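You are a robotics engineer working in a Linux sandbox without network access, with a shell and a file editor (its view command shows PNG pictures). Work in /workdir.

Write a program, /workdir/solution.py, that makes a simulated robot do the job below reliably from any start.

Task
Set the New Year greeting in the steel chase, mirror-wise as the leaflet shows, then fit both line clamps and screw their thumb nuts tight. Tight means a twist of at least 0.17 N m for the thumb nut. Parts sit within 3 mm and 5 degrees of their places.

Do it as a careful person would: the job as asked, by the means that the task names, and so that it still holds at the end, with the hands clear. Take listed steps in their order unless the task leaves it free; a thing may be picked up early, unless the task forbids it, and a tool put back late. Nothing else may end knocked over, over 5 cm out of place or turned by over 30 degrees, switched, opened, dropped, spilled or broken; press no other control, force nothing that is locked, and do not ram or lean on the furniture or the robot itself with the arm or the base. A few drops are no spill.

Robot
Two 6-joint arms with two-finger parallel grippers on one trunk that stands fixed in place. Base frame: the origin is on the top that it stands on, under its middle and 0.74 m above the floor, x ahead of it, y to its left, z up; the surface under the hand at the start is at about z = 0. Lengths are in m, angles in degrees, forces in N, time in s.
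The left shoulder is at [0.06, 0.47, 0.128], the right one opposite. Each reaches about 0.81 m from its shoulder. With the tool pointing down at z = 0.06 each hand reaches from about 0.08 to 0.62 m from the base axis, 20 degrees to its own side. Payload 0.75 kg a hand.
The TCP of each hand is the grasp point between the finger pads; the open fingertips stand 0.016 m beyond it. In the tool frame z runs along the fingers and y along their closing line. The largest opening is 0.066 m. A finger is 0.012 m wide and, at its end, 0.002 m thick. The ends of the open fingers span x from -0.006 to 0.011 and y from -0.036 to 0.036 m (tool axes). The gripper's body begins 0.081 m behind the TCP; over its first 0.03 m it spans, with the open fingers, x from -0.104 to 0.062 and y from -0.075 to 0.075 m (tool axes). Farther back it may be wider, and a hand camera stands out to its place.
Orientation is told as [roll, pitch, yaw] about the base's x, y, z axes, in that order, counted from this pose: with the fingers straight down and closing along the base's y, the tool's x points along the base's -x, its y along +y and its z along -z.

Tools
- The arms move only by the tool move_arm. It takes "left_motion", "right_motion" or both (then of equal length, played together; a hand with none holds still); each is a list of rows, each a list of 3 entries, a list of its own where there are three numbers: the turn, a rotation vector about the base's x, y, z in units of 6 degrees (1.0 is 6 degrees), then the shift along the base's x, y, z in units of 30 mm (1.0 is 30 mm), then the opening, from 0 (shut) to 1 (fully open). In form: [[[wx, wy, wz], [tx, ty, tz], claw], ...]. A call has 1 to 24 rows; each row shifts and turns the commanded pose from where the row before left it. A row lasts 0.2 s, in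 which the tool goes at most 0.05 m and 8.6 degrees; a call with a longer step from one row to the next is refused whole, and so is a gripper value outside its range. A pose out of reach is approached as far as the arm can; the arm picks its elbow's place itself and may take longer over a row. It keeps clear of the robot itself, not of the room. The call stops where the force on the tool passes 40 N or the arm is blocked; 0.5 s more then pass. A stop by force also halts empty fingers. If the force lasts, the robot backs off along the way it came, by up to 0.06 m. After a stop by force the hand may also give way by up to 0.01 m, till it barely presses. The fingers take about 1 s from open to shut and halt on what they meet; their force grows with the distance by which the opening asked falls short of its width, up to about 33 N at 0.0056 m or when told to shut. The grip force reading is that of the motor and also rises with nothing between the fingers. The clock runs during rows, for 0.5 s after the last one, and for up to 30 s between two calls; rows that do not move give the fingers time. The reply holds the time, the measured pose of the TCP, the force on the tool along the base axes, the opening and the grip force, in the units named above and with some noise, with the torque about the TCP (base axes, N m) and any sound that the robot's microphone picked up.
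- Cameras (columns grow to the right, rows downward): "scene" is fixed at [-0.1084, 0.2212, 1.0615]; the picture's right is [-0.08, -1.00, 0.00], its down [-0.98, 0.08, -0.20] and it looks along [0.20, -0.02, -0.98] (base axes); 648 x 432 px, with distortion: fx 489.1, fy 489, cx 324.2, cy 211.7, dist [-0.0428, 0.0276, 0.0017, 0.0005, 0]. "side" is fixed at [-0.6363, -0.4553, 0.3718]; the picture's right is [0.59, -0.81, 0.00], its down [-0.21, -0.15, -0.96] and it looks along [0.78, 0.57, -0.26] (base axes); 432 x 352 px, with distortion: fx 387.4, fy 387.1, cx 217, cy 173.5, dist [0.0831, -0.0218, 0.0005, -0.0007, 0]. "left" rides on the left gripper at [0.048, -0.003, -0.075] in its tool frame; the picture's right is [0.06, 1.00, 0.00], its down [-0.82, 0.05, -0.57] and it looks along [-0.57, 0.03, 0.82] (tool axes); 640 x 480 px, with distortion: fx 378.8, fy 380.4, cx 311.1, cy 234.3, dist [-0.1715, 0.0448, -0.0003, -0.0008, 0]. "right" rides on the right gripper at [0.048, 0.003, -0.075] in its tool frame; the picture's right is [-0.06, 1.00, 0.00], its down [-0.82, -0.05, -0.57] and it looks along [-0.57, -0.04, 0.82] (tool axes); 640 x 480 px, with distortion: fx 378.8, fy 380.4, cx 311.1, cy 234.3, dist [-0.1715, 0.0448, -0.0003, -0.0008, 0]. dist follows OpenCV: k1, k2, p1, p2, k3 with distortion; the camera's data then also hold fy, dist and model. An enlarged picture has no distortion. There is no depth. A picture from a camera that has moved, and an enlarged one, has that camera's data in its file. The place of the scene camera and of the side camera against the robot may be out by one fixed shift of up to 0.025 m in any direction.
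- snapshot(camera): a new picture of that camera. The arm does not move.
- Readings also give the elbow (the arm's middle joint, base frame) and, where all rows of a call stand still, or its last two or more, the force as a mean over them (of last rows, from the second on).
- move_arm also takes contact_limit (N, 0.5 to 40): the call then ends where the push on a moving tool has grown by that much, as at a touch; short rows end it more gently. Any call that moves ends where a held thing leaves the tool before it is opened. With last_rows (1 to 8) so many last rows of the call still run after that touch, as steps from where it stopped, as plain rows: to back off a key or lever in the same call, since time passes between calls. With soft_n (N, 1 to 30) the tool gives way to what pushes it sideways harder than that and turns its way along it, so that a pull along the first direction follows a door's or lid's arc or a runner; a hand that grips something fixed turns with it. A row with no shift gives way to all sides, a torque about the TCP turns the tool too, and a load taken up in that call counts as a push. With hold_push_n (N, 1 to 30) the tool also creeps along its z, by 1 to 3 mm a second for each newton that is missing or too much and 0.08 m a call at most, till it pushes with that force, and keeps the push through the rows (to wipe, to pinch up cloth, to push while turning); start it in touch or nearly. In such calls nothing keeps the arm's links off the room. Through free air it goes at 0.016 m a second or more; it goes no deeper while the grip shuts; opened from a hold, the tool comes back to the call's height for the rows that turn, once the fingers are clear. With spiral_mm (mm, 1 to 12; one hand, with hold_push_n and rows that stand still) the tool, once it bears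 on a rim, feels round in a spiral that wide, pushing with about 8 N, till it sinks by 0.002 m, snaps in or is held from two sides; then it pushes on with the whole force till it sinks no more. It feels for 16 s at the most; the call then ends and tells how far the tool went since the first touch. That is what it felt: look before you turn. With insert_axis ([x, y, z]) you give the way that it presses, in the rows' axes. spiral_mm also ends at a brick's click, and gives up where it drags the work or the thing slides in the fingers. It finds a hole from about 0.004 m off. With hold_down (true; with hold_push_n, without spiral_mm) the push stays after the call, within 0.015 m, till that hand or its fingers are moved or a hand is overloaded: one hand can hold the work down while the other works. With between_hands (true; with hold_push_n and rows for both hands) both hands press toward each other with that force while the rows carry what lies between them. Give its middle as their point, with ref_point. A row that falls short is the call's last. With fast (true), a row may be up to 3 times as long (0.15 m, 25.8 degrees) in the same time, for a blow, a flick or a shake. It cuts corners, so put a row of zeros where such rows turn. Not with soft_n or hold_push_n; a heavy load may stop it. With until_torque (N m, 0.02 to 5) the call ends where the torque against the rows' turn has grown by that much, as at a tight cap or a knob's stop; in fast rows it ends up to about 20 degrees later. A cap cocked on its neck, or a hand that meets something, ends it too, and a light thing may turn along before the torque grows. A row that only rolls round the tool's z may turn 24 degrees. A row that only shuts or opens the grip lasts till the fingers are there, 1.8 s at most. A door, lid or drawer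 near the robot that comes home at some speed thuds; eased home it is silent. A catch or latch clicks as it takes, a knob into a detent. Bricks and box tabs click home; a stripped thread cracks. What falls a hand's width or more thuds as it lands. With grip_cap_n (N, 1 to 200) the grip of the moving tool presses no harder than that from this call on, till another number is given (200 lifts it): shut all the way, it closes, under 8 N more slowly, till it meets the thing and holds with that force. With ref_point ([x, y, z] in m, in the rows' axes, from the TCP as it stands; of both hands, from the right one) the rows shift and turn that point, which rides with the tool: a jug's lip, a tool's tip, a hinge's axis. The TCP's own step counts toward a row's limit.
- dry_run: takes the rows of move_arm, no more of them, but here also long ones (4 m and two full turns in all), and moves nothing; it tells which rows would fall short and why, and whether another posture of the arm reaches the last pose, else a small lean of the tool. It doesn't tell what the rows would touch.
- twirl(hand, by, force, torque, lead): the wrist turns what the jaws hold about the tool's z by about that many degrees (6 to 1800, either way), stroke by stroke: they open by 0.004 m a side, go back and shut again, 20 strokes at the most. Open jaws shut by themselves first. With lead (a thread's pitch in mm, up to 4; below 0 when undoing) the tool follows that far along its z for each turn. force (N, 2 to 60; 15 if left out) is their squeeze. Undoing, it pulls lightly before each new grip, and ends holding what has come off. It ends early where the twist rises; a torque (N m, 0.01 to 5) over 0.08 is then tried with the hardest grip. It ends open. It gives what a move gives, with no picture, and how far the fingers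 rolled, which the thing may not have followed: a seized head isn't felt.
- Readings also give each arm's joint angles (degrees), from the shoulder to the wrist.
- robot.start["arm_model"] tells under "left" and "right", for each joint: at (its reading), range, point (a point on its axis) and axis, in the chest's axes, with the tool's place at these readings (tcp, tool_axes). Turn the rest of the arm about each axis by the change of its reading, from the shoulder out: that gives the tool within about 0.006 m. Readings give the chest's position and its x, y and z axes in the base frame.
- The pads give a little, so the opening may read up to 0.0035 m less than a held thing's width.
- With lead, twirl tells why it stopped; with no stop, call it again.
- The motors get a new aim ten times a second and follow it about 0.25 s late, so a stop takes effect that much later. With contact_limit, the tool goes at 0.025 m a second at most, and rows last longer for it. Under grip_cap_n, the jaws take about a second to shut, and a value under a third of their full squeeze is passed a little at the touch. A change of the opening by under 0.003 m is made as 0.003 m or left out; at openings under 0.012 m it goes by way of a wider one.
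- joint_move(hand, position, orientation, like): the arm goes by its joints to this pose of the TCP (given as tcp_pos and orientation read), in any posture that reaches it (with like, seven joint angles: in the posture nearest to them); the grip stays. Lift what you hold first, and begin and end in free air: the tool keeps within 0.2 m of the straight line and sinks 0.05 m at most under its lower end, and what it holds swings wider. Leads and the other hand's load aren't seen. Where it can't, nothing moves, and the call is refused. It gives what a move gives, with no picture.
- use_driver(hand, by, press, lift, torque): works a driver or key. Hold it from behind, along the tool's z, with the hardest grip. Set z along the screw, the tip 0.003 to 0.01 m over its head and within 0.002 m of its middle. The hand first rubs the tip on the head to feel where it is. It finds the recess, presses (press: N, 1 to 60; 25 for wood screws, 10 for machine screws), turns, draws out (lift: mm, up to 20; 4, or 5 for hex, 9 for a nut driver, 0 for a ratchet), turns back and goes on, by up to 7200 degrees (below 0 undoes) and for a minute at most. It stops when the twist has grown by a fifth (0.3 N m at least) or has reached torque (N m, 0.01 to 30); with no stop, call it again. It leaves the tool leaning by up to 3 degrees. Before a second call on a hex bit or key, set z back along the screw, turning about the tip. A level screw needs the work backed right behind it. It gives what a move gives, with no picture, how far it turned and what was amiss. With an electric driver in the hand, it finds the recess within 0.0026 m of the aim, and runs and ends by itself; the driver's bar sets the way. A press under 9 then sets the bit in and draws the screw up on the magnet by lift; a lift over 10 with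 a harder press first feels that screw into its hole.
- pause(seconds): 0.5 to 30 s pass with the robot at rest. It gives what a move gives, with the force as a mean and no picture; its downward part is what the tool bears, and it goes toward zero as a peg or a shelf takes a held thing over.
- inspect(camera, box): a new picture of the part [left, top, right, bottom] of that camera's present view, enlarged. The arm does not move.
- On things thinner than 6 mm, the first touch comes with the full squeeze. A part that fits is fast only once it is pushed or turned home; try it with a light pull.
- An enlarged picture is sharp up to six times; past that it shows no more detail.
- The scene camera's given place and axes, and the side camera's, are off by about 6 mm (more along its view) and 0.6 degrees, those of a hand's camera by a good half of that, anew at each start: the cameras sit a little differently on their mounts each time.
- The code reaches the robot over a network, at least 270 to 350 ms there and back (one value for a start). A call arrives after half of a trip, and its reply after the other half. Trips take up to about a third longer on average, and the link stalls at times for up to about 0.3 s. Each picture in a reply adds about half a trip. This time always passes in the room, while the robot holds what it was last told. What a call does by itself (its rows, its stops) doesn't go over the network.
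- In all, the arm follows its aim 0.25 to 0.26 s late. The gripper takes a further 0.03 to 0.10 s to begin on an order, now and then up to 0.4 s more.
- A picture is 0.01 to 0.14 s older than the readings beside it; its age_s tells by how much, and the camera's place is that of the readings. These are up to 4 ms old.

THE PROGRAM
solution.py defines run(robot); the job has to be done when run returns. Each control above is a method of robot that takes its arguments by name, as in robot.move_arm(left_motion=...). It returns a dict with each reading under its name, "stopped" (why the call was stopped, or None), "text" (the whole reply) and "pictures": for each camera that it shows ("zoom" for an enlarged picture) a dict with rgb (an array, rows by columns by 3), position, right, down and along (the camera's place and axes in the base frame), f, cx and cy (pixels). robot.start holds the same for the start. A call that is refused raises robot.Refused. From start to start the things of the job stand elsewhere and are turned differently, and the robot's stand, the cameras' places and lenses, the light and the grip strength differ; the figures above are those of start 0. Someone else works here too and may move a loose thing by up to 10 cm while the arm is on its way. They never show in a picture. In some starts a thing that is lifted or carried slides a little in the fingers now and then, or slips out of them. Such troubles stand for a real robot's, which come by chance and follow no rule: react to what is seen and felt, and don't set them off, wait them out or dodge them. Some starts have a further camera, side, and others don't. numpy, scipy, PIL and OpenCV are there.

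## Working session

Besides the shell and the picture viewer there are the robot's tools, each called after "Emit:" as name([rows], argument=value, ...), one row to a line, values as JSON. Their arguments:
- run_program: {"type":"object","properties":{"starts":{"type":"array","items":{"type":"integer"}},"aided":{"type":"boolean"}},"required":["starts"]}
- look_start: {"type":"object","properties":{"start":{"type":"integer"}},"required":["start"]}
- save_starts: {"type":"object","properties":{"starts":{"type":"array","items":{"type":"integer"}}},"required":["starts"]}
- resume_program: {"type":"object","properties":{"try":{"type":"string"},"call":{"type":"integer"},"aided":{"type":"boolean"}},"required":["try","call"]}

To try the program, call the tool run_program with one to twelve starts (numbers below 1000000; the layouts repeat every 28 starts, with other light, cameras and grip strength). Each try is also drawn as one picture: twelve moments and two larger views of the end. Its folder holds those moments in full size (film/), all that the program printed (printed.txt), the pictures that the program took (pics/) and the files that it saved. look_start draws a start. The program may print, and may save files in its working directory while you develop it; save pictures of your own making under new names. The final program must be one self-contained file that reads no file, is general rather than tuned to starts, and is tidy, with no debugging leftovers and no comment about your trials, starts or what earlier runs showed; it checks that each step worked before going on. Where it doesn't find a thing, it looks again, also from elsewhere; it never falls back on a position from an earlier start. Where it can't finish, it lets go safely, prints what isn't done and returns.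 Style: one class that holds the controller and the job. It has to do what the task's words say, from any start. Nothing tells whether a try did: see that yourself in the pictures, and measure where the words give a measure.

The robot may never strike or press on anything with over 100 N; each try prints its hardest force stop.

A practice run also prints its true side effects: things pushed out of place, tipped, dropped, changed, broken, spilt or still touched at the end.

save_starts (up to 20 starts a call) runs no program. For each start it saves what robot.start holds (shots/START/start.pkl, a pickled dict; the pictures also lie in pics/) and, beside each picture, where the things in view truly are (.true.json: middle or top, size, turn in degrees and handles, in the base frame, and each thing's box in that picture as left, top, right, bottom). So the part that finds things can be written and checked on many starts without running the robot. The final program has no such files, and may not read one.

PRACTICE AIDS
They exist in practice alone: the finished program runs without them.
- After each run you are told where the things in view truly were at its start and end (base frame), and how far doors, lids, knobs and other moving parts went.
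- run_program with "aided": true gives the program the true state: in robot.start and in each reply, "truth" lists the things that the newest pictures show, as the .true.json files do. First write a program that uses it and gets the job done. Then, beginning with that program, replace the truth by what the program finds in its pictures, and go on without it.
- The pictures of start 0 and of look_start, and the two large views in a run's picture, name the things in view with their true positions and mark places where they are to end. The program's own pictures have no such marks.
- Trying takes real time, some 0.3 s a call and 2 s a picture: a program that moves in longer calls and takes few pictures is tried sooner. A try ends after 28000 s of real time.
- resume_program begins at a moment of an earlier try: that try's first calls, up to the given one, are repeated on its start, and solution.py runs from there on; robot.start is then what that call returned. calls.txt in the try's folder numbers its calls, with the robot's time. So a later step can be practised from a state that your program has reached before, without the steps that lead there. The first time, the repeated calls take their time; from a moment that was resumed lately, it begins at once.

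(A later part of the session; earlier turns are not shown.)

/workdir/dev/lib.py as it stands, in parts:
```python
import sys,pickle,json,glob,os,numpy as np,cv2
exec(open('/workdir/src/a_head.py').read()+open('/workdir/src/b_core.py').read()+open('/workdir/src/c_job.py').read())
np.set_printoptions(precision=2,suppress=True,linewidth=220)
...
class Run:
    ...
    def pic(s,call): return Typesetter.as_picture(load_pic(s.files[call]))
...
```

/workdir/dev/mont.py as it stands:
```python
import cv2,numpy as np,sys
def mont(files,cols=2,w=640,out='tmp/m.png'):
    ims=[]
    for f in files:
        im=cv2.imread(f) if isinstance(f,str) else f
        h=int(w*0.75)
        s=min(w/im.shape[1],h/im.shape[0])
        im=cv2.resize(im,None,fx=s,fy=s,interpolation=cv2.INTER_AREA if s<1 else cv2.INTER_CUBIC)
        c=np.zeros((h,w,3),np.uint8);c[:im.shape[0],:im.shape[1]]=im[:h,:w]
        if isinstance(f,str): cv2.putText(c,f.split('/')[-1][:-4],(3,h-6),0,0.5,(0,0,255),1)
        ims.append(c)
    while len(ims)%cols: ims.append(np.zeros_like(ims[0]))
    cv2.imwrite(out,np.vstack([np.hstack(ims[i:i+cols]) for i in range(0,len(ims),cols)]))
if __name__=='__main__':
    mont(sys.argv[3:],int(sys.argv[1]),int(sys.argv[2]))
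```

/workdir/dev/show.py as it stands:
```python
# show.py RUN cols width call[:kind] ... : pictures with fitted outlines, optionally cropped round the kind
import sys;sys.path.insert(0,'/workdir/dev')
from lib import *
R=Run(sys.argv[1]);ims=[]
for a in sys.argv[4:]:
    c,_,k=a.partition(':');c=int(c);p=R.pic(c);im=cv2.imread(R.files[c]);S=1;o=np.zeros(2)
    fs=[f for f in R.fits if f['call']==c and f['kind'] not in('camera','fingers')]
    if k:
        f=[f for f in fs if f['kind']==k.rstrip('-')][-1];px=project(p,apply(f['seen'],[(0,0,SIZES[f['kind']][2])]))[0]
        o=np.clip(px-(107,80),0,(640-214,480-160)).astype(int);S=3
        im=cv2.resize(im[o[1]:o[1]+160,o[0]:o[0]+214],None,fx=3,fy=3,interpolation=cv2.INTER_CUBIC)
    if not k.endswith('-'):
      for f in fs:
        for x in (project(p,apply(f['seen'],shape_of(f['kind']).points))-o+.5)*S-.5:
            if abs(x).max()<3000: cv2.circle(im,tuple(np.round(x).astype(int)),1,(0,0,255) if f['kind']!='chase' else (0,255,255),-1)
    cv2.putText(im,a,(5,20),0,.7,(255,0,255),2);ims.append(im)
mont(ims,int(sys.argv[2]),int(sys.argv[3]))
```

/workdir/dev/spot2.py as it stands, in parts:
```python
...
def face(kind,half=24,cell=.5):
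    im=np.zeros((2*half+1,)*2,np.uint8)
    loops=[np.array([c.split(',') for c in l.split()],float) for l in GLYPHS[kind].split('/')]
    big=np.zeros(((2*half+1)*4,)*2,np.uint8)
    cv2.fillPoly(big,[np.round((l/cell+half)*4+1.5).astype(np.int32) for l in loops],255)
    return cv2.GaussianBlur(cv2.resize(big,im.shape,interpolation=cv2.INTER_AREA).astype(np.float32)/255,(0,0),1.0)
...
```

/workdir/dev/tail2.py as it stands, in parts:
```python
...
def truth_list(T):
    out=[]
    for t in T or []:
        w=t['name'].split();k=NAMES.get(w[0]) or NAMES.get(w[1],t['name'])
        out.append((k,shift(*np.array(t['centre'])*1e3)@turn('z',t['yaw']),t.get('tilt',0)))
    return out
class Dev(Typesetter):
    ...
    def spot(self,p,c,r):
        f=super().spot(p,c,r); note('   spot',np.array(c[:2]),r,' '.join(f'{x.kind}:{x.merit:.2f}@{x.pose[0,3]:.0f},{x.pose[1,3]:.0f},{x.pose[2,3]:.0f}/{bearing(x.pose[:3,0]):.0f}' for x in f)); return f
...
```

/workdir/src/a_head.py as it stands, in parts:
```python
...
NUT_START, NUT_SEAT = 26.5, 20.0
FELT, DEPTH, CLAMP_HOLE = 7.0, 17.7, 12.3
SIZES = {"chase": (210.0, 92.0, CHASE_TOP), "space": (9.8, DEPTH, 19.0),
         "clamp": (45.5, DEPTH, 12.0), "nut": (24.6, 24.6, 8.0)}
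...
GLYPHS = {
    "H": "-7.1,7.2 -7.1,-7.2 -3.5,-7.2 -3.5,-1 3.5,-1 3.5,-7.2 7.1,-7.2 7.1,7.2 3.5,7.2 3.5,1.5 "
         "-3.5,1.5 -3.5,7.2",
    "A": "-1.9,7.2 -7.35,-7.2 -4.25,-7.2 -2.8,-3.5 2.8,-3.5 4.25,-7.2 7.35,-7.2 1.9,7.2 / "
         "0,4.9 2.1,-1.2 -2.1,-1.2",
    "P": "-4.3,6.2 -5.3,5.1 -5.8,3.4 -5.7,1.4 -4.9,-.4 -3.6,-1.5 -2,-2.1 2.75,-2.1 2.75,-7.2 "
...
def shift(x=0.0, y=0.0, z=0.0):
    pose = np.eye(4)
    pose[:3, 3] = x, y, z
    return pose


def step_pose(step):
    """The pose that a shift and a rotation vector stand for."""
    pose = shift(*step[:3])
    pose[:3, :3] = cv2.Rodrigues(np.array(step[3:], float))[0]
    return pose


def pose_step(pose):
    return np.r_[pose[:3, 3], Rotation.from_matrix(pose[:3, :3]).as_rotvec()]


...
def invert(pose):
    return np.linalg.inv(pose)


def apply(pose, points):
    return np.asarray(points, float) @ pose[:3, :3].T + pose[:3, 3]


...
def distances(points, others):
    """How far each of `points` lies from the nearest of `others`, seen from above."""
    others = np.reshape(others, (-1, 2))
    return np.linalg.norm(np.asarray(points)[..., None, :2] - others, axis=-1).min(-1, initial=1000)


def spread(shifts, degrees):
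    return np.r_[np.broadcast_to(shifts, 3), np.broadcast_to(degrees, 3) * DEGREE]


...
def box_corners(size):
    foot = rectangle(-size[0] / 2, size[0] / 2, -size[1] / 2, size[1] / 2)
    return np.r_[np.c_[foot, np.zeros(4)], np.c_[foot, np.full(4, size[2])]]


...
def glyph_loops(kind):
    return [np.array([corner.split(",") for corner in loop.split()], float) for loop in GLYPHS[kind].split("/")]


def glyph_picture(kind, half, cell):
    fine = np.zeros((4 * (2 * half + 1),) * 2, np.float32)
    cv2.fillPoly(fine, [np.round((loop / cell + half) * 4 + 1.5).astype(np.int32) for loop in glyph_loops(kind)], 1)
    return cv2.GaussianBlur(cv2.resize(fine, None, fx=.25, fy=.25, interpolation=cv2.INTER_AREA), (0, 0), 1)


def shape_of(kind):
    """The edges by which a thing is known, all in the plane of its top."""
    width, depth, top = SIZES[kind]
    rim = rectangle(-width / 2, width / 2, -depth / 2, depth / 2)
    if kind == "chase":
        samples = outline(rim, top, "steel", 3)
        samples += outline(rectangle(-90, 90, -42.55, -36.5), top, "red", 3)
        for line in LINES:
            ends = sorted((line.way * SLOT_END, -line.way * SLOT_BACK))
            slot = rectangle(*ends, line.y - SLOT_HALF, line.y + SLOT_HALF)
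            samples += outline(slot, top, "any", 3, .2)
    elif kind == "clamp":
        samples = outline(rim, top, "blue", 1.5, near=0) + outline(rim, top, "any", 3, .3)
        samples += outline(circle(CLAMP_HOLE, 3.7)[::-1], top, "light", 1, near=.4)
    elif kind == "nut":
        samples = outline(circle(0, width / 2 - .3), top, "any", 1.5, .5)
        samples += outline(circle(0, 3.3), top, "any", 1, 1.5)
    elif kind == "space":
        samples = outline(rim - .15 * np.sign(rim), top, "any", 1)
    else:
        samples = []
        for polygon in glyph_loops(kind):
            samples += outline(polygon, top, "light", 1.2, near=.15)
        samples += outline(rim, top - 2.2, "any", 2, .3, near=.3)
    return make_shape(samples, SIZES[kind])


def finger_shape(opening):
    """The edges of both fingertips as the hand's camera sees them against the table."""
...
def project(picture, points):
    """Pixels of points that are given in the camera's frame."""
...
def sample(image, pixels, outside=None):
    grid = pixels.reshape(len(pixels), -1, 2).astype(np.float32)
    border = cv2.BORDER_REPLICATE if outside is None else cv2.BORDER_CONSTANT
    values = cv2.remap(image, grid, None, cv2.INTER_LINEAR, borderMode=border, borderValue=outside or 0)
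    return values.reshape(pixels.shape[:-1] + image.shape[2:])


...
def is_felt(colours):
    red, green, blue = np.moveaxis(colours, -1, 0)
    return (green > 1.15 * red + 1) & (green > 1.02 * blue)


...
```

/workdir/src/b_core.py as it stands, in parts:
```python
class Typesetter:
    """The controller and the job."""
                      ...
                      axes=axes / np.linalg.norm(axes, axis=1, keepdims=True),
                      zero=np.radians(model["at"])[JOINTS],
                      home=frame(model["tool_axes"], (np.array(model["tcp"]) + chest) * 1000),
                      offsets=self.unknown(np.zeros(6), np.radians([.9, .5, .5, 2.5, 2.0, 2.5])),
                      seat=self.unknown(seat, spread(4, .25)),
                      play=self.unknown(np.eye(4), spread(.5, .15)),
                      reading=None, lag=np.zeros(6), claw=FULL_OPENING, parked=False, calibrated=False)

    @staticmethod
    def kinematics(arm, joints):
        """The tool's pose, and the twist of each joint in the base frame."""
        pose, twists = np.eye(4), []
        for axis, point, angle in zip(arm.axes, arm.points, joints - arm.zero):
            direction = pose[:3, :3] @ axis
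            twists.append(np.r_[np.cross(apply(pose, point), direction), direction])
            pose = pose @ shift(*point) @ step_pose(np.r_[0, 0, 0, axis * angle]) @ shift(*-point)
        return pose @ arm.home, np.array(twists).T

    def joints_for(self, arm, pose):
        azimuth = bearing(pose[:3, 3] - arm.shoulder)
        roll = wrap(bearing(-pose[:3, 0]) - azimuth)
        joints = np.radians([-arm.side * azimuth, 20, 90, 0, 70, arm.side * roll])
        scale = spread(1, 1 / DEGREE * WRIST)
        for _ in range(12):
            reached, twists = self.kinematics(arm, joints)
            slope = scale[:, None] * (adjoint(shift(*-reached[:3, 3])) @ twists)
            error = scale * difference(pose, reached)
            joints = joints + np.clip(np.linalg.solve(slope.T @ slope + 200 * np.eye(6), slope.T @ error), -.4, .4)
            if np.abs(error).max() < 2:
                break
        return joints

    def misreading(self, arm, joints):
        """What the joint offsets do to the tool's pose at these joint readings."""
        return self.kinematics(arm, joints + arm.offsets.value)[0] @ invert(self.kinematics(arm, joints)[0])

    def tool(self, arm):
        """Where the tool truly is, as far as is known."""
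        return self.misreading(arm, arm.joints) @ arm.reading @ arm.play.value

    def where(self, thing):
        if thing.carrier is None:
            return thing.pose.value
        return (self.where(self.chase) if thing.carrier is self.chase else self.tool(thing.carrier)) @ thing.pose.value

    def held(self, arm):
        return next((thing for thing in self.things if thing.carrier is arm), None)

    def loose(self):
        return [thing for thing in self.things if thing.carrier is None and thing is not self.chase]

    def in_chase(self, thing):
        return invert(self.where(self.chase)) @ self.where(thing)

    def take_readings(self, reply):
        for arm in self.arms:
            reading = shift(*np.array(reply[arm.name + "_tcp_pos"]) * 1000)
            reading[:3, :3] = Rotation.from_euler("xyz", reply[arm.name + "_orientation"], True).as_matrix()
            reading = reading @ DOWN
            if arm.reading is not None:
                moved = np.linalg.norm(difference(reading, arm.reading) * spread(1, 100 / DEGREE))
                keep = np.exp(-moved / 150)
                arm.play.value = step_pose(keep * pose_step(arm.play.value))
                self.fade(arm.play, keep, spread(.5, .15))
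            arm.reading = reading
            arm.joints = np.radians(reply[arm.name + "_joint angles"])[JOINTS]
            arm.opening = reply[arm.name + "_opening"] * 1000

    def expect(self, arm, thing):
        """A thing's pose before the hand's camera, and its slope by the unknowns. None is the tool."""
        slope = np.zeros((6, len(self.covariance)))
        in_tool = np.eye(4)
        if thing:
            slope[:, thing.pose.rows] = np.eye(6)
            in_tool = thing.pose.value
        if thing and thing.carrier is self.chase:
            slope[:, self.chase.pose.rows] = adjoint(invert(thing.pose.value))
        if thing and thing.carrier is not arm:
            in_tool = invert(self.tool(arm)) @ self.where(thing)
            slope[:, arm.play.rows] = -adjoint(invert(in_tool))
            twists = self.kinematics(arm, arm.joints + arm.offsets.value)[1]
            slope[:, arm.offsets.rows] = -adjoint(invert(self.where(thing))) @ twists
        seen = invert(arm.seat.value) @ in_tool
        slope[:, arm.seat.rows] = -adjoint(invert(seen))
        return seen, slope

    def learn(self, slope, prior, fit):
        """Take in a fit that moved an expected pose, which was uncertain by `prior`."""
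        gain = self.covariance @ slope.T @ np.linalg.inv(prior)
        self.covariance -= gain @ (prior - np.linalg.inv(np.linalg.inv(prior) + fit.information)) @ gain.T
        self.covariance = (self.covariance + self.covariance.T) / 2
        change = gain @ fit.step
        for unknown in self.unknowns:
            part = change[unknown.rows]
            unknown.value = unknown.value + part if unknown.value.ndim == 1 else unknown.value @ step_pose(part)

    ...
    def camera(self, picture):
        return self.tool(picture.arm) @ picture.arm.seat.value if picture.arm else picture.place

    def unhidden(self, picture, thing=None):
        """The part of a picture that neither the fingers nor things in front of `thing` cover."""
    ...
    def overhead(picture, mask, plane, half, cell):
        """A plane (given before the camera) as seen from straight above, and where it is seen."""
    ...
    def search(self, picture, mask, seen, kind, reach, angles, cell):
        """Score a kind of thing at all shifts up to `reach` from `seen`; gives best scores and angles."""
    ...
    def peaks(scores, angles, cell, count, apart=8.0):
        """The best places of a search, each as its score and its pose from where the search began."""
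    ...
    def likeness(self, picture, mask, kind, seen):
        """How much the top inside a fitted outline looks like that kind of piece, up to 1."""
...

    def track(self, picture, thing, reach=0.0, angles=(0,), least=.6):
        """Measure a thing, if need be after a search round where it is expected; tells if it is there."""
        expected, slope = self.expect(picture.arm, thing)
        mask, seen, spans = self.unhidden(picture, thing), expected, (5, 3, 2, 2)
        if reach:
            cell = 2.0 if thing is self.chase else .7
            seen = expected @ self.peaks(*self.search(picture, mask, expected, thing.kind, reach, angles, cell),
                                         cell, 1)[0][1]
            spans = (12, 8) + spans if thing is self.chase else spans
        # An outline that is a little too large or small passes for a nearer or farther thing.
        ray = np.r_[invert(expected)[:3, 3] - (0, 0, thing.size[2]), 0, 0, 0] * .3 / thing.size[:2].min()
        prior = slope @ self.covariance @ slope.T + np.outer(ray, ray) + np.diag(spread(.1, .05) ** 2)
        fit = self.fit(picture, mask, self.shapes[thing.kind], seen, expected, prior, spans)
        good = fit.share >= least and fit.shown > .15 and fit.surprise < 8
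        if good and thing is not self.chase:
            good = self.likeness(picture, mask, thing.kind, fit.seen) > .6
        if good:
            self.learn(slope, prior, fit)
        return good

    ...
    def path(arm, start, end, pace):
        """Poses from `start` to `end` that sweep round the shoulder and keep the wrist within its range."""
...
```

View /workdir/tmp/m.png

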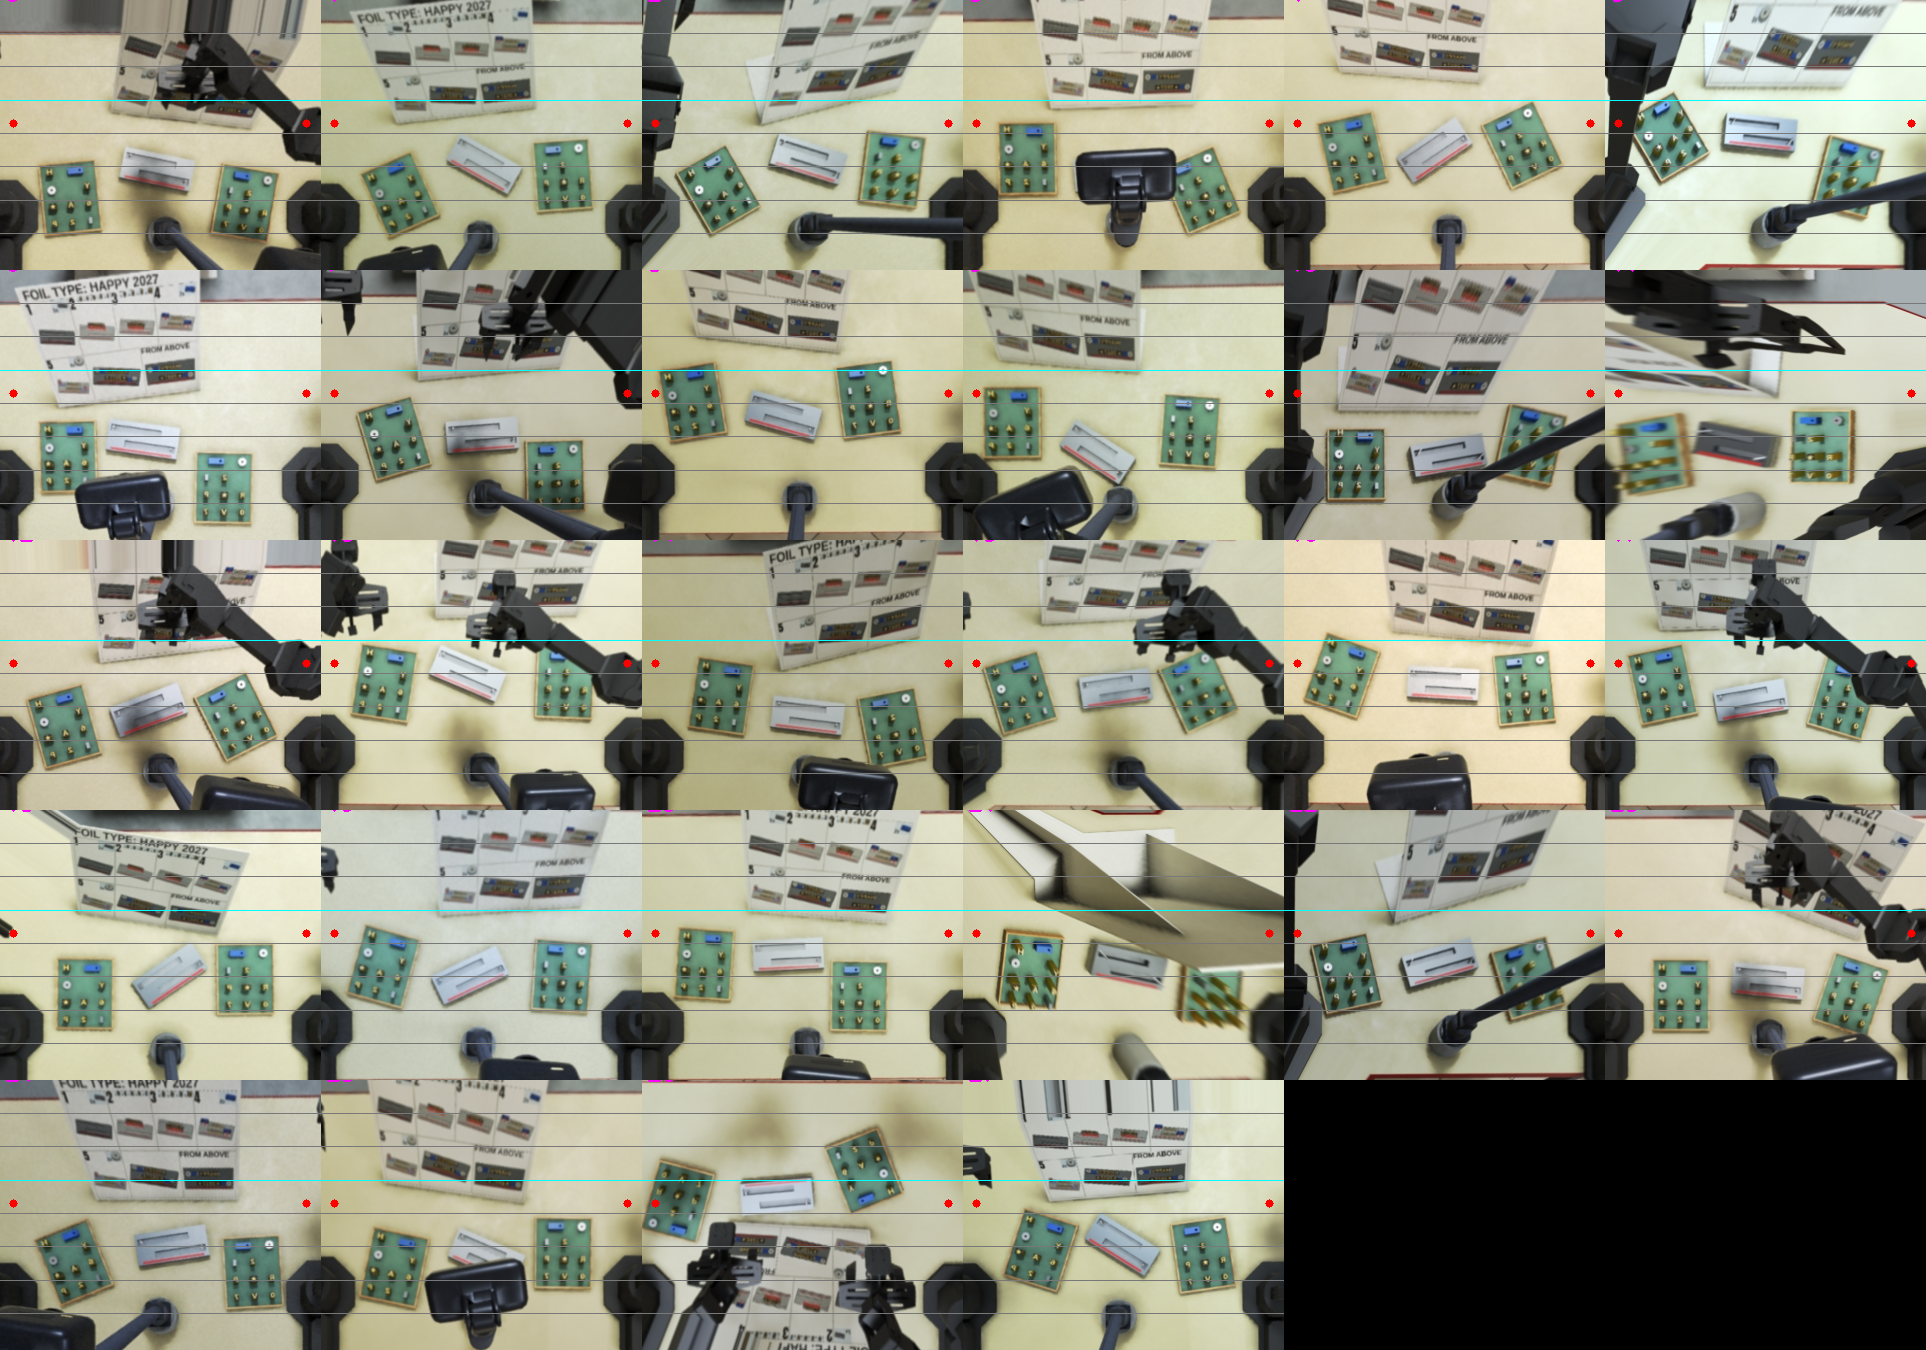

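```bash
cd /workdir && cat dev/spot3.py; python - <<'EOF'
import pickle,numpy as np
for s in range(28):
    d=pickle.load(open(f'shots/{s}/start.pkl','rb'))
    print(s,d['left_tcp_pos'],d['left_orientation'],d['right_tcp_pos'],d['right_orientation'],np.round(d['arm_model']['left']['point'][1],3),d['chest position'])
EOF
cat > dev/t1.py <<'EOF'
import sys;sys.path.insert(0,'/workdir/dev')
from lib import *
R=Run('018_start1');J=Typesetter.__new__(Typesetter);J.shapes={k:shape_of(k) for k in SIZES};J.things=[]
for c in (70,74):
    p=R.pic(c);cam=R.fit(c,'camera');p.place=cam['tool']@cam['seat']
    origin=invert(p.place)@shift(270,-280,7)
    sc=J.search(p,p.clear,origin,'nut',40,[0],1.0)
    for score,place in J.peaks(*sc,1.0,2):
        fit=J.fit(p,p.clear,J.shapes['nut'],origin@place,origin@place,np.diag(spread((2,2,3),(1,1,6))**2),(4,3,2,2))
        print(c,score,place[:2,3],fit.share,fit.shown,fit.step,J.likeness(p,p.clear,'nut',fit.seen))
EOF
python dev/t1.py
```

```text
exec(open('/workdir/dev/lib.py').read())
import time
for run in ('010_start0','010_start6','010_start20'):
    R=Run(run);V=pickle.load(open(R.d+'/views.pkl','rb'))
    job=Typesetter(Record(start=pickle.load(open('shots/0/start.pkl','rb'))))
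    job.chase.pose.value=shift(2000)
    A=[('H',-52,75),('clamp',25,75),('nut',-52,25),('Y',52,25),('star',-52,-25),('A',0,-25),('6',52,-25),('P',-52,-75),('2',0,-75),('space',52,-75)]
    B=[('clamp',-25,75),('nut',52,75),('space',-52,25),('2',0,25),('P',-52,-25),('star',0,-25),('R',52,-25),('7',-52,-75),('V',0,-75),('0',52,-75)]
    for v in V:
        t0=time.process_time()
        p=R.pic(v['call']);arm=job.arms[v['arm']=='right'];arm.seat.value=v['seat'];arm.opening=v['opening'];p.arm=arm
        job.tool=lambda a:v['tool']
        truth=[(k,apply(v['tray'],(x,y,0))) for k,x,y in (A if v['arm']=='left' else B)]
        c=apply(v['tool'],(-45,0,0));out=[]
        for f in job.spot(p,c,90):
            d=[np.linalg.norm(f.pose[:2,3]-t[1][:2]) for t in truth];near=truth[np.argmin(d)][0] if min(d)<12 else None
            out.append(f"{f.kind}:{f.merit:.2f}"+('' if near==f.kind else f'(!{near} {f.pose[:2,3].round()})')+('' if f.pose[2,3].round()==7 else f' z{f.pose[2,3]:.0f}'))
        print(run[4:],v['call'],f'{time.process_time()-t0:.1f}s',' '.join(out))
0 [0.3403, 0.4759, 0.2572] [0.1, 0.5, 0.0] [0.2901, 0.0054, 0.2113] [-0.6, 0.3, 0.2] [0.06 0.47 0.  ] [0.0001, 0.0, 0.128]
1 [0.3549, 0.4709, 0.2787] [0.0, 0.5, 0.0] [0.395, -0.4696, 0.2038] [-0.1, 0.7, 0.2] [0.06 0.47 0.  ] [-0.0, 0.0, 0.1279]
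2 [0.3664, 0.4363, 0.2756] [0.2, 0.6, -0.1] [0.3951, -0.4701, 0.2039] [-0.1, 0.7, 0.0] [0.06 0.47 0.  ] [-0.0001, -0.0001, 0.128]
3 [0.287, 0.4268, 0.2956] [0.2, 0.4, 0.0] [0.3956, -0.4703, 0.2042] [-0.2, 0.6, 0.0] [0.06 0.47 0.  ] [0.0, 0.0001, 0.1279]
4 [0.2853, 0.4305, 0.3028] [0.0, 0.2, -0.1] [0.395, -0.4705, 0.2034] [-0.1, 0.8, 0.2] [0.06 0.47 0.  ] [0.0002, -0.0, 0.128]
5 [0.3199, 0.3913, 0.3014] [0.2, 0.4, 0.0] [0.3952, -0.4704, 0.204] [-0.1, 0.6, 0.2] [0.06 0.47 0.  ] [0.0001, -0.0001, 0.128]
6 [0.3607, 0.4442, 0.2831] [0.2, 0.6, 0.0] [0.3951, -0.47, 0.2038] [-0.1, 0.6, 0.0] [0.06 0.47 0.  ] [-0.0001, -0.0001, 0.1281]
7 [0.2683, 0.3759, 0.3331] [0.3, 0.3, -0.1] [0.29, 0.0096, 0.214] [-0.2, 0.1, 0.0] [0.06 0.47 0.  ] [-0.0001, 0.0, 0.128]
8 [0.2801, 0.3585, 0.3322] [0.2, 0.4, 0.0] [0.3954, -0.4707, 0.2041] [-0.1, 0.6, 0.1] [0.06 0.47 0.  ] [-0.0001, -0.0, 0.1282]
9 [0.2881, 0.4085, 0.2712] [0.2, 0.4, 0.0] [0.3951, -0.47, 0.2037] [-0.1, 0.6, 0.2] [0.06 0.47 0.  ] [-0.0001, -0.0002, 0.128]
10 [0.2902, 0.3918, 0.2596] [0.1, 0.4, -0.1] [0.3952, -0.47, 0.2039] [-0.1, 0.6, 0.3] [0.06 0.47 0.  ] [-0.0, 0.0, 0.128]
11 [0.3432, 0.3769, 0.2454] [0.3, 0.6, 0.0] [0.3955, -0.4697, 0.204] [-0.1, 0.7, 0.3] [0.06 0.47 0.  ] [0.0, 0.0002, 0.128]
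12 [0.3272, 0.4842, 0.2697] [0.1, 0.5, -0.1] [0.2898, 0.0001, 0.2103] [-1.0, 0.5, 0.0] [0.06 0.47 0.  ] [0.0002, 0.0, 0.128]
13 [0.2748, 0.3162, 0.3365] [0.4, 0.3, 0.0] [0.2897, -0.0086, 0.211] [-0.8, 0.4, 0.1] [0.06 0.47 0.  ] [0.0001, -0.0, 0.128]
14 [0.3378, 0.4685, 0.2546] [0.1, 0.6, 0.0] [0.3951, -0.4691, 0.2039] [0.0, 0.7, 0.2] [0.06 0.47 0.  ] [0.0002, 0.0002, 0.1279]
15 [0.3301, 0.4873, 0.2452] [0.1, 0.6, 0.0] [0.2897, 0.0002, 0.2113] [-0.9, 0.4, 0.1] [0.06 0.47 0.  ] [0.0001, 0.0002, 0.128]
16 [0.3153, 0.4369, 0.3298] [0.2, 0.6, 0.0] [0.3957, -0.4695, 0.2041] [0.0, 0.5, -0.1] [0.06 0.47 0.  ] [-0.0, -0.0001, 0.1281]
17 [0.3996, 0.4343, 0.255] [0.0, 0.6, 0.0] [0.2901, 0.0079, 0.2111] [-0.8, 0.4, 0.1] [0.06 0.47 0.  ] [-0.0, 0.0001, 0.1279]
18 [0.312, 0.4181, 0.26] [0.2, 0.4, -0.1] [0.3953, -0.4698, 0.2035] [-0.1, 0.7, 0.3] [0.06 0.47 0.  ] [0.0001, -0.0001, 0.128]
19 [0.3406, 0.3863, 0.2351] [0.2, 0.5, -0.1] [0.3949, -0.4696, 0.2036] [-0.1, 0.7, 0.4] [0.06 0.47 0.  ] [0.0, -0.0, 0.1279]
20 [0.3236, 0.4834, 0.2777] [0.2, 0.4, 0.0] [0.3956, -0.4704, 0.2038] [-0.1, 0.6, 0.2] [0.06 0.47 0.  ] [0.0001, 0.0002, 0.1281]
21 [0.2852, 0.3828, 0.3105] [0.1, 0.3, -0.1] [0.3949, -0.4703, 0.204] [-0.1, 0.7, 0.0] [0.06 0.47 0.  ] [0.0, 0.0002, 0.1279]
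22 [0.3584, 0.4589, 0.3147] [0.2, 0.6, 0.0] [0.3955, -0.4697, 0.2044] [0.1, 0.6, -0.1] [0.06 0.47 0.  ] [0.0001, 0.0, 0.1279]
23 [0.2839, 0.4159, 0.3151] [0.2, 0.4, 0.0] [0.2903, 0.0084, 0.2112] [-0.7, 0.4, 0.0] [0.06 0.47 0.  ] [-0.0, -0.0001, 0.1279]
24 [0.2805, 0.3104, 0.3377] [0.2, 0.5, 0.0] [0.3953, -0.4694, 0.2047] [0.1, 0.6, -0.1] [0.06 0.47 0.  ] [0.0001, -0.0, 0.1281]
25 [0.3092, 0.3797, 0.278] [0.1, 0.6, 0.1] [0.3957, -0.4693, 0.2039] [0.0, 0.6, -0.1] [0.06 0.47 0.  ] [-0.0001, -0.0001, 0.128]
26 [0.3298, 0.13, 0.2131] [0.6, 0.4, 0.0] [0.3073, -0.1759, 0.2407] [-0.6, 0.4, 0.0] [0.06 0.47 0.  ] [0.0001, 0.0001, 0.1282]
27 [0.299, 0.2928, 0.2877] [0.3, 0.6, 0.0] [0.3956, -0.4703, 0.2037] [-0.2, 0.6, -0.1] [0.06 0.47 0.  ] [0.0001, -0.0, 0.1282]
70 0.9620335261027019 [ 0. -6.] 0.48333333333333334 1.0 [-0.79 -0.36  0.36  0.    0.    0.  ] 1.0
70 0.35884138743082683 [-8. -8.] 0.325 1.0 [ 0.66  0.29 -2.62 -0.    0.01  0.  ] 0.0
74 0.9719005584716797 [ 0. -6.] 0.5833333333333334 1.0 [-1.32 -1.21  2.01  0.   -0.   -0.  ] 1.0
74 0.3768545786539714 [-8. -8.] 0.21666666666666667 1.0 [ 0.84 -0.99 -0.55 -0.    0.   -0.01] 0.0
```

```bash
cd /workdir && python dev/show.py 018_start1 3 520 439:P- 444 446 454 455 482
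```

```text
(no output)
```

View /workdir/tmp/m.png

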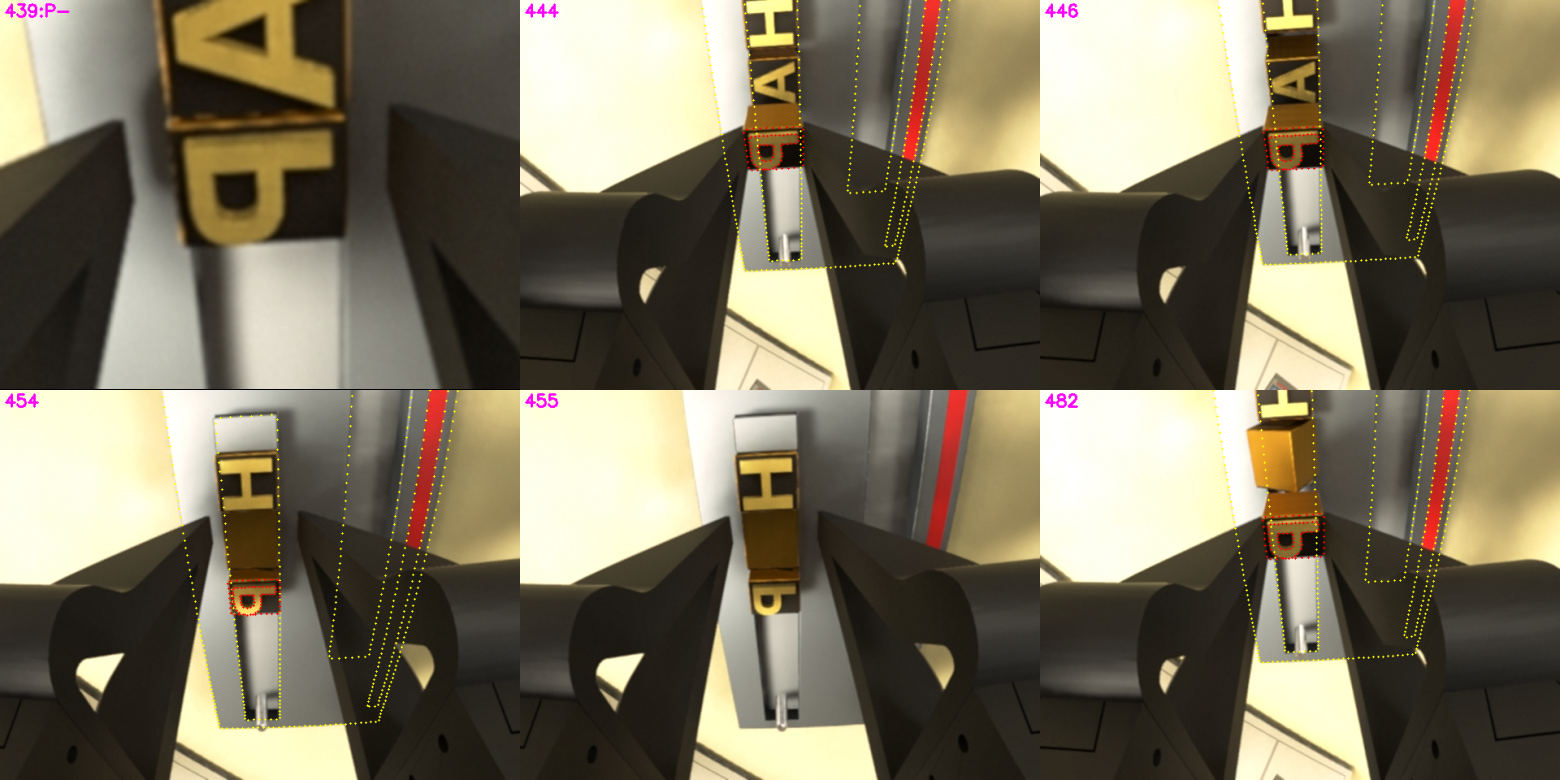

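```bash
cd /workdir && cp -r src tmp/src_v1 && python - <<'EOF'
import re
def sub(f,a,b,n=1):
    s=open(f).read(); assert s.count(a)>=1,(f,a); assert n!=1 or s.count(a)==1,(f,a,s.count(a)); open(f,'w').write(s.replace(a,b))
A,B,C='src/a_head.py','src/b_core.py','src/c_job.py'
sub(A,'FELT, DEPTH, CLAMP_HOLE = 7.0, 17.7, 12.3','FELT, DEPTH, RELIEF, CLAMP_HOLE = 7.0, 17.7, 2.2, 12.3')
sub(A,'top - 2.2, "any"','top - RELIEF, "any"')
sub(A,'''def glyph_picture(kind, half, cell):
    fine = np.zeros((4 * (2 * half + 1),) * 2, np.float32)
    cv2.fillPoly(fine, [np.round((loop / cell + half) * 4 + 1.5).astype(np.int32) for loop in glyph_loops(kind)], 1)
    return cv2.GaussianBlur(cv2.resize(fine, None, fx=.25, fy=.25, interpolation=cv2.INTER_AREA), (0, 0), 1)
''','''def glyph_picture(kind, offset, half, cell):
    fine = np.zeros((4 * (2 * half + 1),) * 2, np.float32)
    loops = [((loop + offset) / cell + half) * 4 + 1.5 for loop in glyph_loops(kind)]
    cv2.fillPoly(fine, [np.round(loop).astype(np.int32) for loop in loops], 1)
    return cv2.GaussianBlur(cv2.resize(fine, None, fx=.25, fy=.25, interpolation=cv2.INTER_AREA), (0, 0), 1)
''')
s=open(B).read()
i=s.index('    @staticmethod\n    def edges(');j=s.index('    def track(self')
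s=s[:i]+'''    @staticmethod
    def edges(picture, mask, shape, seen, span):
        """For each sample of an outline, the nearest edge in the picture that has the right colours."""
        points = apply(seen, shape.points)
        pixels = project(picture, points)
        tangents = project(picture, apply(seen, shape.points + .1 * shape.tangents)) - pixels
        tangents /= np.linalg.norm(tangents, axis=1, keepdims=True) + 1e-12
        normals = tangents[:, ::-1] * (1, -1)
        across, along = np.arange(-span - 1.5, span + 1.6, .5), np.linspace(-2.4, 2.4, 5)
        profiles = sample(picture.image, pixels[:, None, None] + across[:, None, None] * normals[:, None, None]
                          + along[:, None] * tangents[:, None, None]).mean(2)
        steps, across = profiles[:, 4:] - profiles[:, :-4], across[3:-3]
        rises = np.where(shape.colours.any(1)[:, None], np.einsum("nsc,nc->ns", steps, shape.colours),
                         np.linalg.norm(steps, axis=2))
        before, rise, after = rises[:, :-2], rises[:, 1:-1], rises[:, 2:]
        merit = np.where((rise >= before) & (rise >= after), rise * np.exp(-.5 * (across / span) ** 2), 0)
        best = np.arange(len(points)), merit.argmax(1)
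        offsets = across[best[1]] + .25 * (before - after)[best] / np.minimum((before - 2 * rise + after)[best], -1e-6)
        eye = invert(seen)[:3, 3] - shape.points
        facing = np.cross(shape.tangents, eye)[:, 2] / np.linalg.norm(eye, axis=1)
        shown = (sample(mask, pixels[None], 0)[0] > .99) & (points[:, 2] > 20)
        return Record(normals=normals, pixels=pixels + offsets[:, None] * normals, shown=shown,
                      weights=np.where(facing < -.08, shape.near, shape.weights) * shown,
                      found=np.clip(merit[best] / 8 - .4, 0, 1), contrast=np.tanh(steps[:, 1:-1][best].mean(1) / 40))

    def fit(self, picture, mask, shape, seen, expected, covariance, spans):
        """Draw an outline onto the picture's edges, starting at `seen` and held by what is expected.

        Glare makes bright things look larger, by `bloom` pixels all round; that is fitted too.
        """
        stiffness, bloom = block_diag(np.linalg.inv(covariance), 1 / .3 ** 2), 0.0
        for span in spans:
            edges = self.edges(picture, mask, shape, seen, span)
            for _ in range(3):
                errors, *nudged = [((project(picture, apply(seen, shape.points + nudge)) - edges.pixels)
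                                    * edges.normals).sum(1) for nudge in np.r_[np.zeros((1, 3)), .01 * np.eye(3)]]
                slope = (np.array(nudged) - errors).T / .01
                slope = np.c_[slope, np.cross(shape.points, slope), -edges.contrast]
                errors -= bloom * edges.contrast
                trust = edges.weights * edges.found / (1 + (errors / max(.25 * span, .5)) ** 2) ** 1.5 / .7 ** 2
                curvature = slope.T @ (slope * trust[:, None]) + stiffness
                pull = slope.T @ (trust * errors) + stiffness @ np.r_[pose_step(invert(expected) @ seen), bloom]
                change = -np.linalg.solve(curvature, pull)
                seen, bloom = seen @ step_pose(change[:6]), bloom + change[6]
        step = pose_step(invert(expected) @ seen)
        return Record(seen=seen, step=step, covariance=np.linalg.inv(curvature)[:6, :6], bloom=bloom,
                      surprise=np.sqrt(step @ stiffness[:6, :6] @ step),
                      share=edges.weights @ (edges.found * (np.abs(errors) < 1.2)) / max(edges.weights.sum(), 1e-6),
                      shown=np.average(edges.shown, weights=shape.weights))

    def likeness(self, picture, mask, kind, seen):
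        """How much the top inside a fitted outline looks like that kind of piece, up to 1."""
        width, depth, top = SIZES[kind]
        image, clear = self.overhead(picture, mask, seen @ shift(z=top), 24, .5)
        grid = np.dstack(np.meshgrid(*[np.arange(-24, 25) * .5] * 2))
        if kind in GLYPHS:
            # The face is bright and the shoulder below it dark; the walls between them are left out.
            eye = invert(seen)[:3, 3] - (0, 0, top - RELIEF)
            drop = RELIEF * eye[:2] / eye[2]
            face, *walls = [glyph_picture(kind, part * drop, 24, .5) for part in (0, .5, 1)]
            shoulder = (np.abs(grid - drop) < (width / 2 - .9, depth / 2 - .9)).all(2)
            inside = (face > .7) | shoulder & (np.max(walls, 0) < face + .2)
        elif kind == "nut":
            inside = np.abs(np.linalg.norm(grid, axis=2) - 7.5) < 3
        else:
            inside = (np.abs(grid) < (width / 2 - 1, depth / 2 - 1)).all(2)
        inside &= clear > .99
        if inside.sum() < 80:
            return 0.0
        colours = image[inside] + 12
        if kind in GLYPHS:
            return np.nan_to_num(np.corrcoef(np.log(colours[:, :2].sum(1)), face[inside])[0, 1])
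        red, green, blue = colours.T
        if kind == "clamp":
            return np.mean((blue > 1.12 * red) & (blue > .98 * green))
        return np.mean(~is_felt(colours) & (colours.min(1) > .75 * colours.max(1)))

'''+s[j:]
s=s.replace("gain @ (prior - np.linalg.inv(np.linalg.inv(prior) + fit.information)) @ gain.T","gain @ (prior - fit.covariance) @ gain.T")
open(B,'w').write(s)
EOF
cat > dev/refit.py <<'EOF'
# re-run the logged tracking fits with the present code
import sys;sys.path.insert(0,'/workdir/dev')
from lib import *
J=Typesetter.__new__(Typesetter);J.shapes={k:shape_of(k) for k in SIZES};J.things=[]
from collections import defaultdict
for run in sys.argv[1:]:
    R=Run(run);D=defaultdict(list)
    for f in R.fits:
        if f['kind']=='camera' or (run=='018_start1' and f['call']>445): continue
        p=R.pic(f['call']);mask=cv2.imdecode(f['mask'],0).astype(np.float32)/255
        sh=finger_shape(f['op']) if f['kind']=='fingers' else J.shapes[f['kind']]
        g=J.fit(p,mask,sh,f['start'],f['expected'],f['cov'],f['spans'])
        like=J.likeness(p,mask,f['kind'],g.seen) if f['kind'] not in('chase','fingers') else 1
        D[f['kind']].append((f['call'],f['share'],g.share,g.bloom,like,np.linalg.norm((g.seen-f['seen'])[:3,3])))
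    for k,v in D.items():
        v=np.array(v);print(run,k,len(v),'share old/new',v[:,1].mean().round(2),v[:,2].mean().round(2),'bloom',np.percentile(v[:,3],[0,50,100]),'like',np.percentile(v[:,4],[0,20,50]),'worst@',v[v[:,4].argmin(),0],'moved',np.percentile(v[:,5],[50,100]))
EOF
python dev/refit.py 018_start1 018_start4; python dev/t1.py
```

```text
018_start1 fingers 12 share old/new 0.84 0.85 bloom [-0.02 -0.    0.1 ] like [1. 1. 1.] worst@ 7.0 moved [0.08 0.53]
018_start1 chase 22 share old/new 0.88 0.89 bloom [-0.23 -0.01  0.61] like [1. 1. 1.] worst@ 7.0 moved [0.03 0.21]
018_start1 space 7 share old/new 0.84 0.84 bloom [-0.18  0.06  0.16] like [1. 1. 1.] worst@ 307.0 moved [0.13 0.63]
018_start1 H 7 share old/new 0.86 0.87 bloom [0.11 0.15 0.26] like [0.91 0.92 0.94] worst@ 343.0 moved [0.27 0.84]
018_start1 A 6 share old/new 0.95 0.96 bloom [0.14 0.19 0.31] like [0.86 0.92 0.93] worst@ 359.0 moved [0.31 0.87]
018_start1 P 16 share old/new 0.83 0.88 bloom [0.13 0.37 0.55] like [0.95 0.96 0.97] worst@ 379.0 moved [0.73 1.53]
018_start4 fingers 12 share old/new 0.78 0.79 bloom [-0.07  0.02  0.15] like [1. 1. 1.] worst@ 7.0 moved [0.08 0.63]
018_start4 chase 6 share old/new 0.98 0.98 bloom [-0.09  0.07  0.56] like [1. 1. 1.] worst@ 7.0 moved [0.03 0.14]
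018_start4 space 20 share old/new 0.96 0.97 bloom [-0.33 -0.18 -0.12] like [1. 1. 1.] worst@ 86.0 moved [0.63 2.17]
70 0.9620335261027019 [ 0. -6.] 1.0 1.0 [ 0.48  0.14 -0.43 -0.   -0.   -0.  ] 1.0
70 0.35884138743082683 [-8. -8.] 0.3416666666666667 1.0 [ 0.22  0.11 -1.98 -0.    0.   -0.01] 0.6702508960573477
74 0.9719005584716797 [ 0. -6.] 1.0 1.0 [ 0.33  0.39 -0.84  0.   -0.    0.  ] 1.0
74 0.3768545786539714 [-8. -8.] 0.21666666666666667 1.0 [ 0.86 -0.92 -0.77 -0.    0.   -0.01] 0.703405017921147
```

```bash
cd /workdir && cat > dev/spot4.py <<'EOF'
# spot4.py RUN [maxcall] : spot on all high views, against the truth
import sys,time;sys.path.insert(0,'/workdir/dev')
from lib import *
exec(open('/workdir/dev/tail2.py').read().split("NAMES=")[1].split('class Dev')[0].join(['NAMES=','']))
J=Typesetter.__new__(Typesetter);J.shapes={k:shape_of(k) for k in SIZES};J.things=[];J.chase=Record(size=np.array(SIZES['chase']),carrier=None,pose=Record(value=np.eye(4)))
R=Run(sys.argv[1]);top=int(sys.argv[2]);M={};extra=[]
for cam in R.fits:
    if cam['kind']!='camera' or cam['call']>top or cam['call']<32 or cam['tool'][2,3]<50 or 1<cam['op']<20: continue
    p=R.pic(cam['call']);p.arm=Record(opening=cam['op'],seat=Record(value=cam['seat']));J.tool=lambda a:cam['tool'];J.chase.pose.value=cam['chase']
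    c=apply(cam['tool'],(-45 if cam['tool'][2,3]>90 else 0,0,0));T=[t for t in truth_list(R.L['truths'][cam['call']]) if t[0]!='chase']
    F=J.spot(p,c,90 if cam['tool'][2,3]>90 else 30);out=[]
    for f in F:
        d=[np.linalg.norm(f.pose[:2,3]-t[1][:2,3]) for t in T];near=T[np.argmin(d)][0] if d and min(d)<9 else None
        if near==f.kind or (near is None and f.kind in('nut','6','R','V') and f.pose[2,3].round()==7): M.setdefault(f.kind,[]).append(f.merit)
        else: out.append(f'FALSE {f.kind}:{f.merit:.2f}({near})@{f.pose[:3,3].round()}')
    mask=J.unhidden(p)
    for k,P,_ in T:
        px=project(p,apply(invert(J.camera(p))@P@shift(z=-SIZES[k][2]/2),box_corners(np.array(SIZES[k])+(5,5,0))[4:]))
        if np.abs(P[:2,3]-c[:2]).max()<(80 if cam['tool'][2,3]>90 else 25) and (sample(mask,px[None],0)>.99).all() and distances(P[:3,3],[f.pose[:2,3] for f in F])>9: out.append(f'MISS {k}@{P[:2,3].round()}')
    if out: print(cam['call'],out)
print({k:(len(v),round(min(v),2),round(np.median(v),2)) for k,v in M.items()})
EOF
(python dev/spot4.py 018_start4 120 > tmp/a.txt &  python dev/spot4.py 018_start1 440 > tmp/b.txt; wait; cat tmp/a.txt tmp/b.txt | sed 's/np.float64//g')
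```

```text
{'clamp': (3, (0.78), (0.92)), '2': (5, (0.76), (0.8)), 'star': (7, (0.67), (0.72)), 'space': (9, (0.42), (0.5)), 'nut': (4, (0.95), (0.96)), 'R': (4, (0.81), (0.84)), '0': (2, (0.87), (0.87)), 'V': (1, (0.82), (0.82)), '7': (3, (0.81), (0.82)), 'P': (4, (0.81), (0.83)), 'A': (3, (0.75), (0.82)), '6': (3, (0.72), (0.8)), 'Y': (1, (0.79), (0.79)), 'H': (1, (0.81), (0.81))}
350 ['MISS space@[217. -56.]']
373 ['MISS space@[217. -56.]']
403 ['MISS space@[217. -56.]']
{'6': (4, (0.68), (0.79)), 'Y': (3, (0.78), (0.8)), 'A': (12, (0.68), (0.8)), 'star': (8, (0.64), (0.7)), 'nut': (7, (0.95), (0.96)), 'clamp': (7, (0.87), (0.9)), 'H': (8, (0.74), (0.81)), 'P': (13, (0.68), (0.8)), '2': (10, (0.66), (0.79)), 'space': (12, (0.38), (0.51)), '0': (2, (0.84), (0.86)), 'R': (4, (0.69), (0.79)), 'V': (5, (0.71), (0.79)), '7': (2, (0.78), (0.79))}
```

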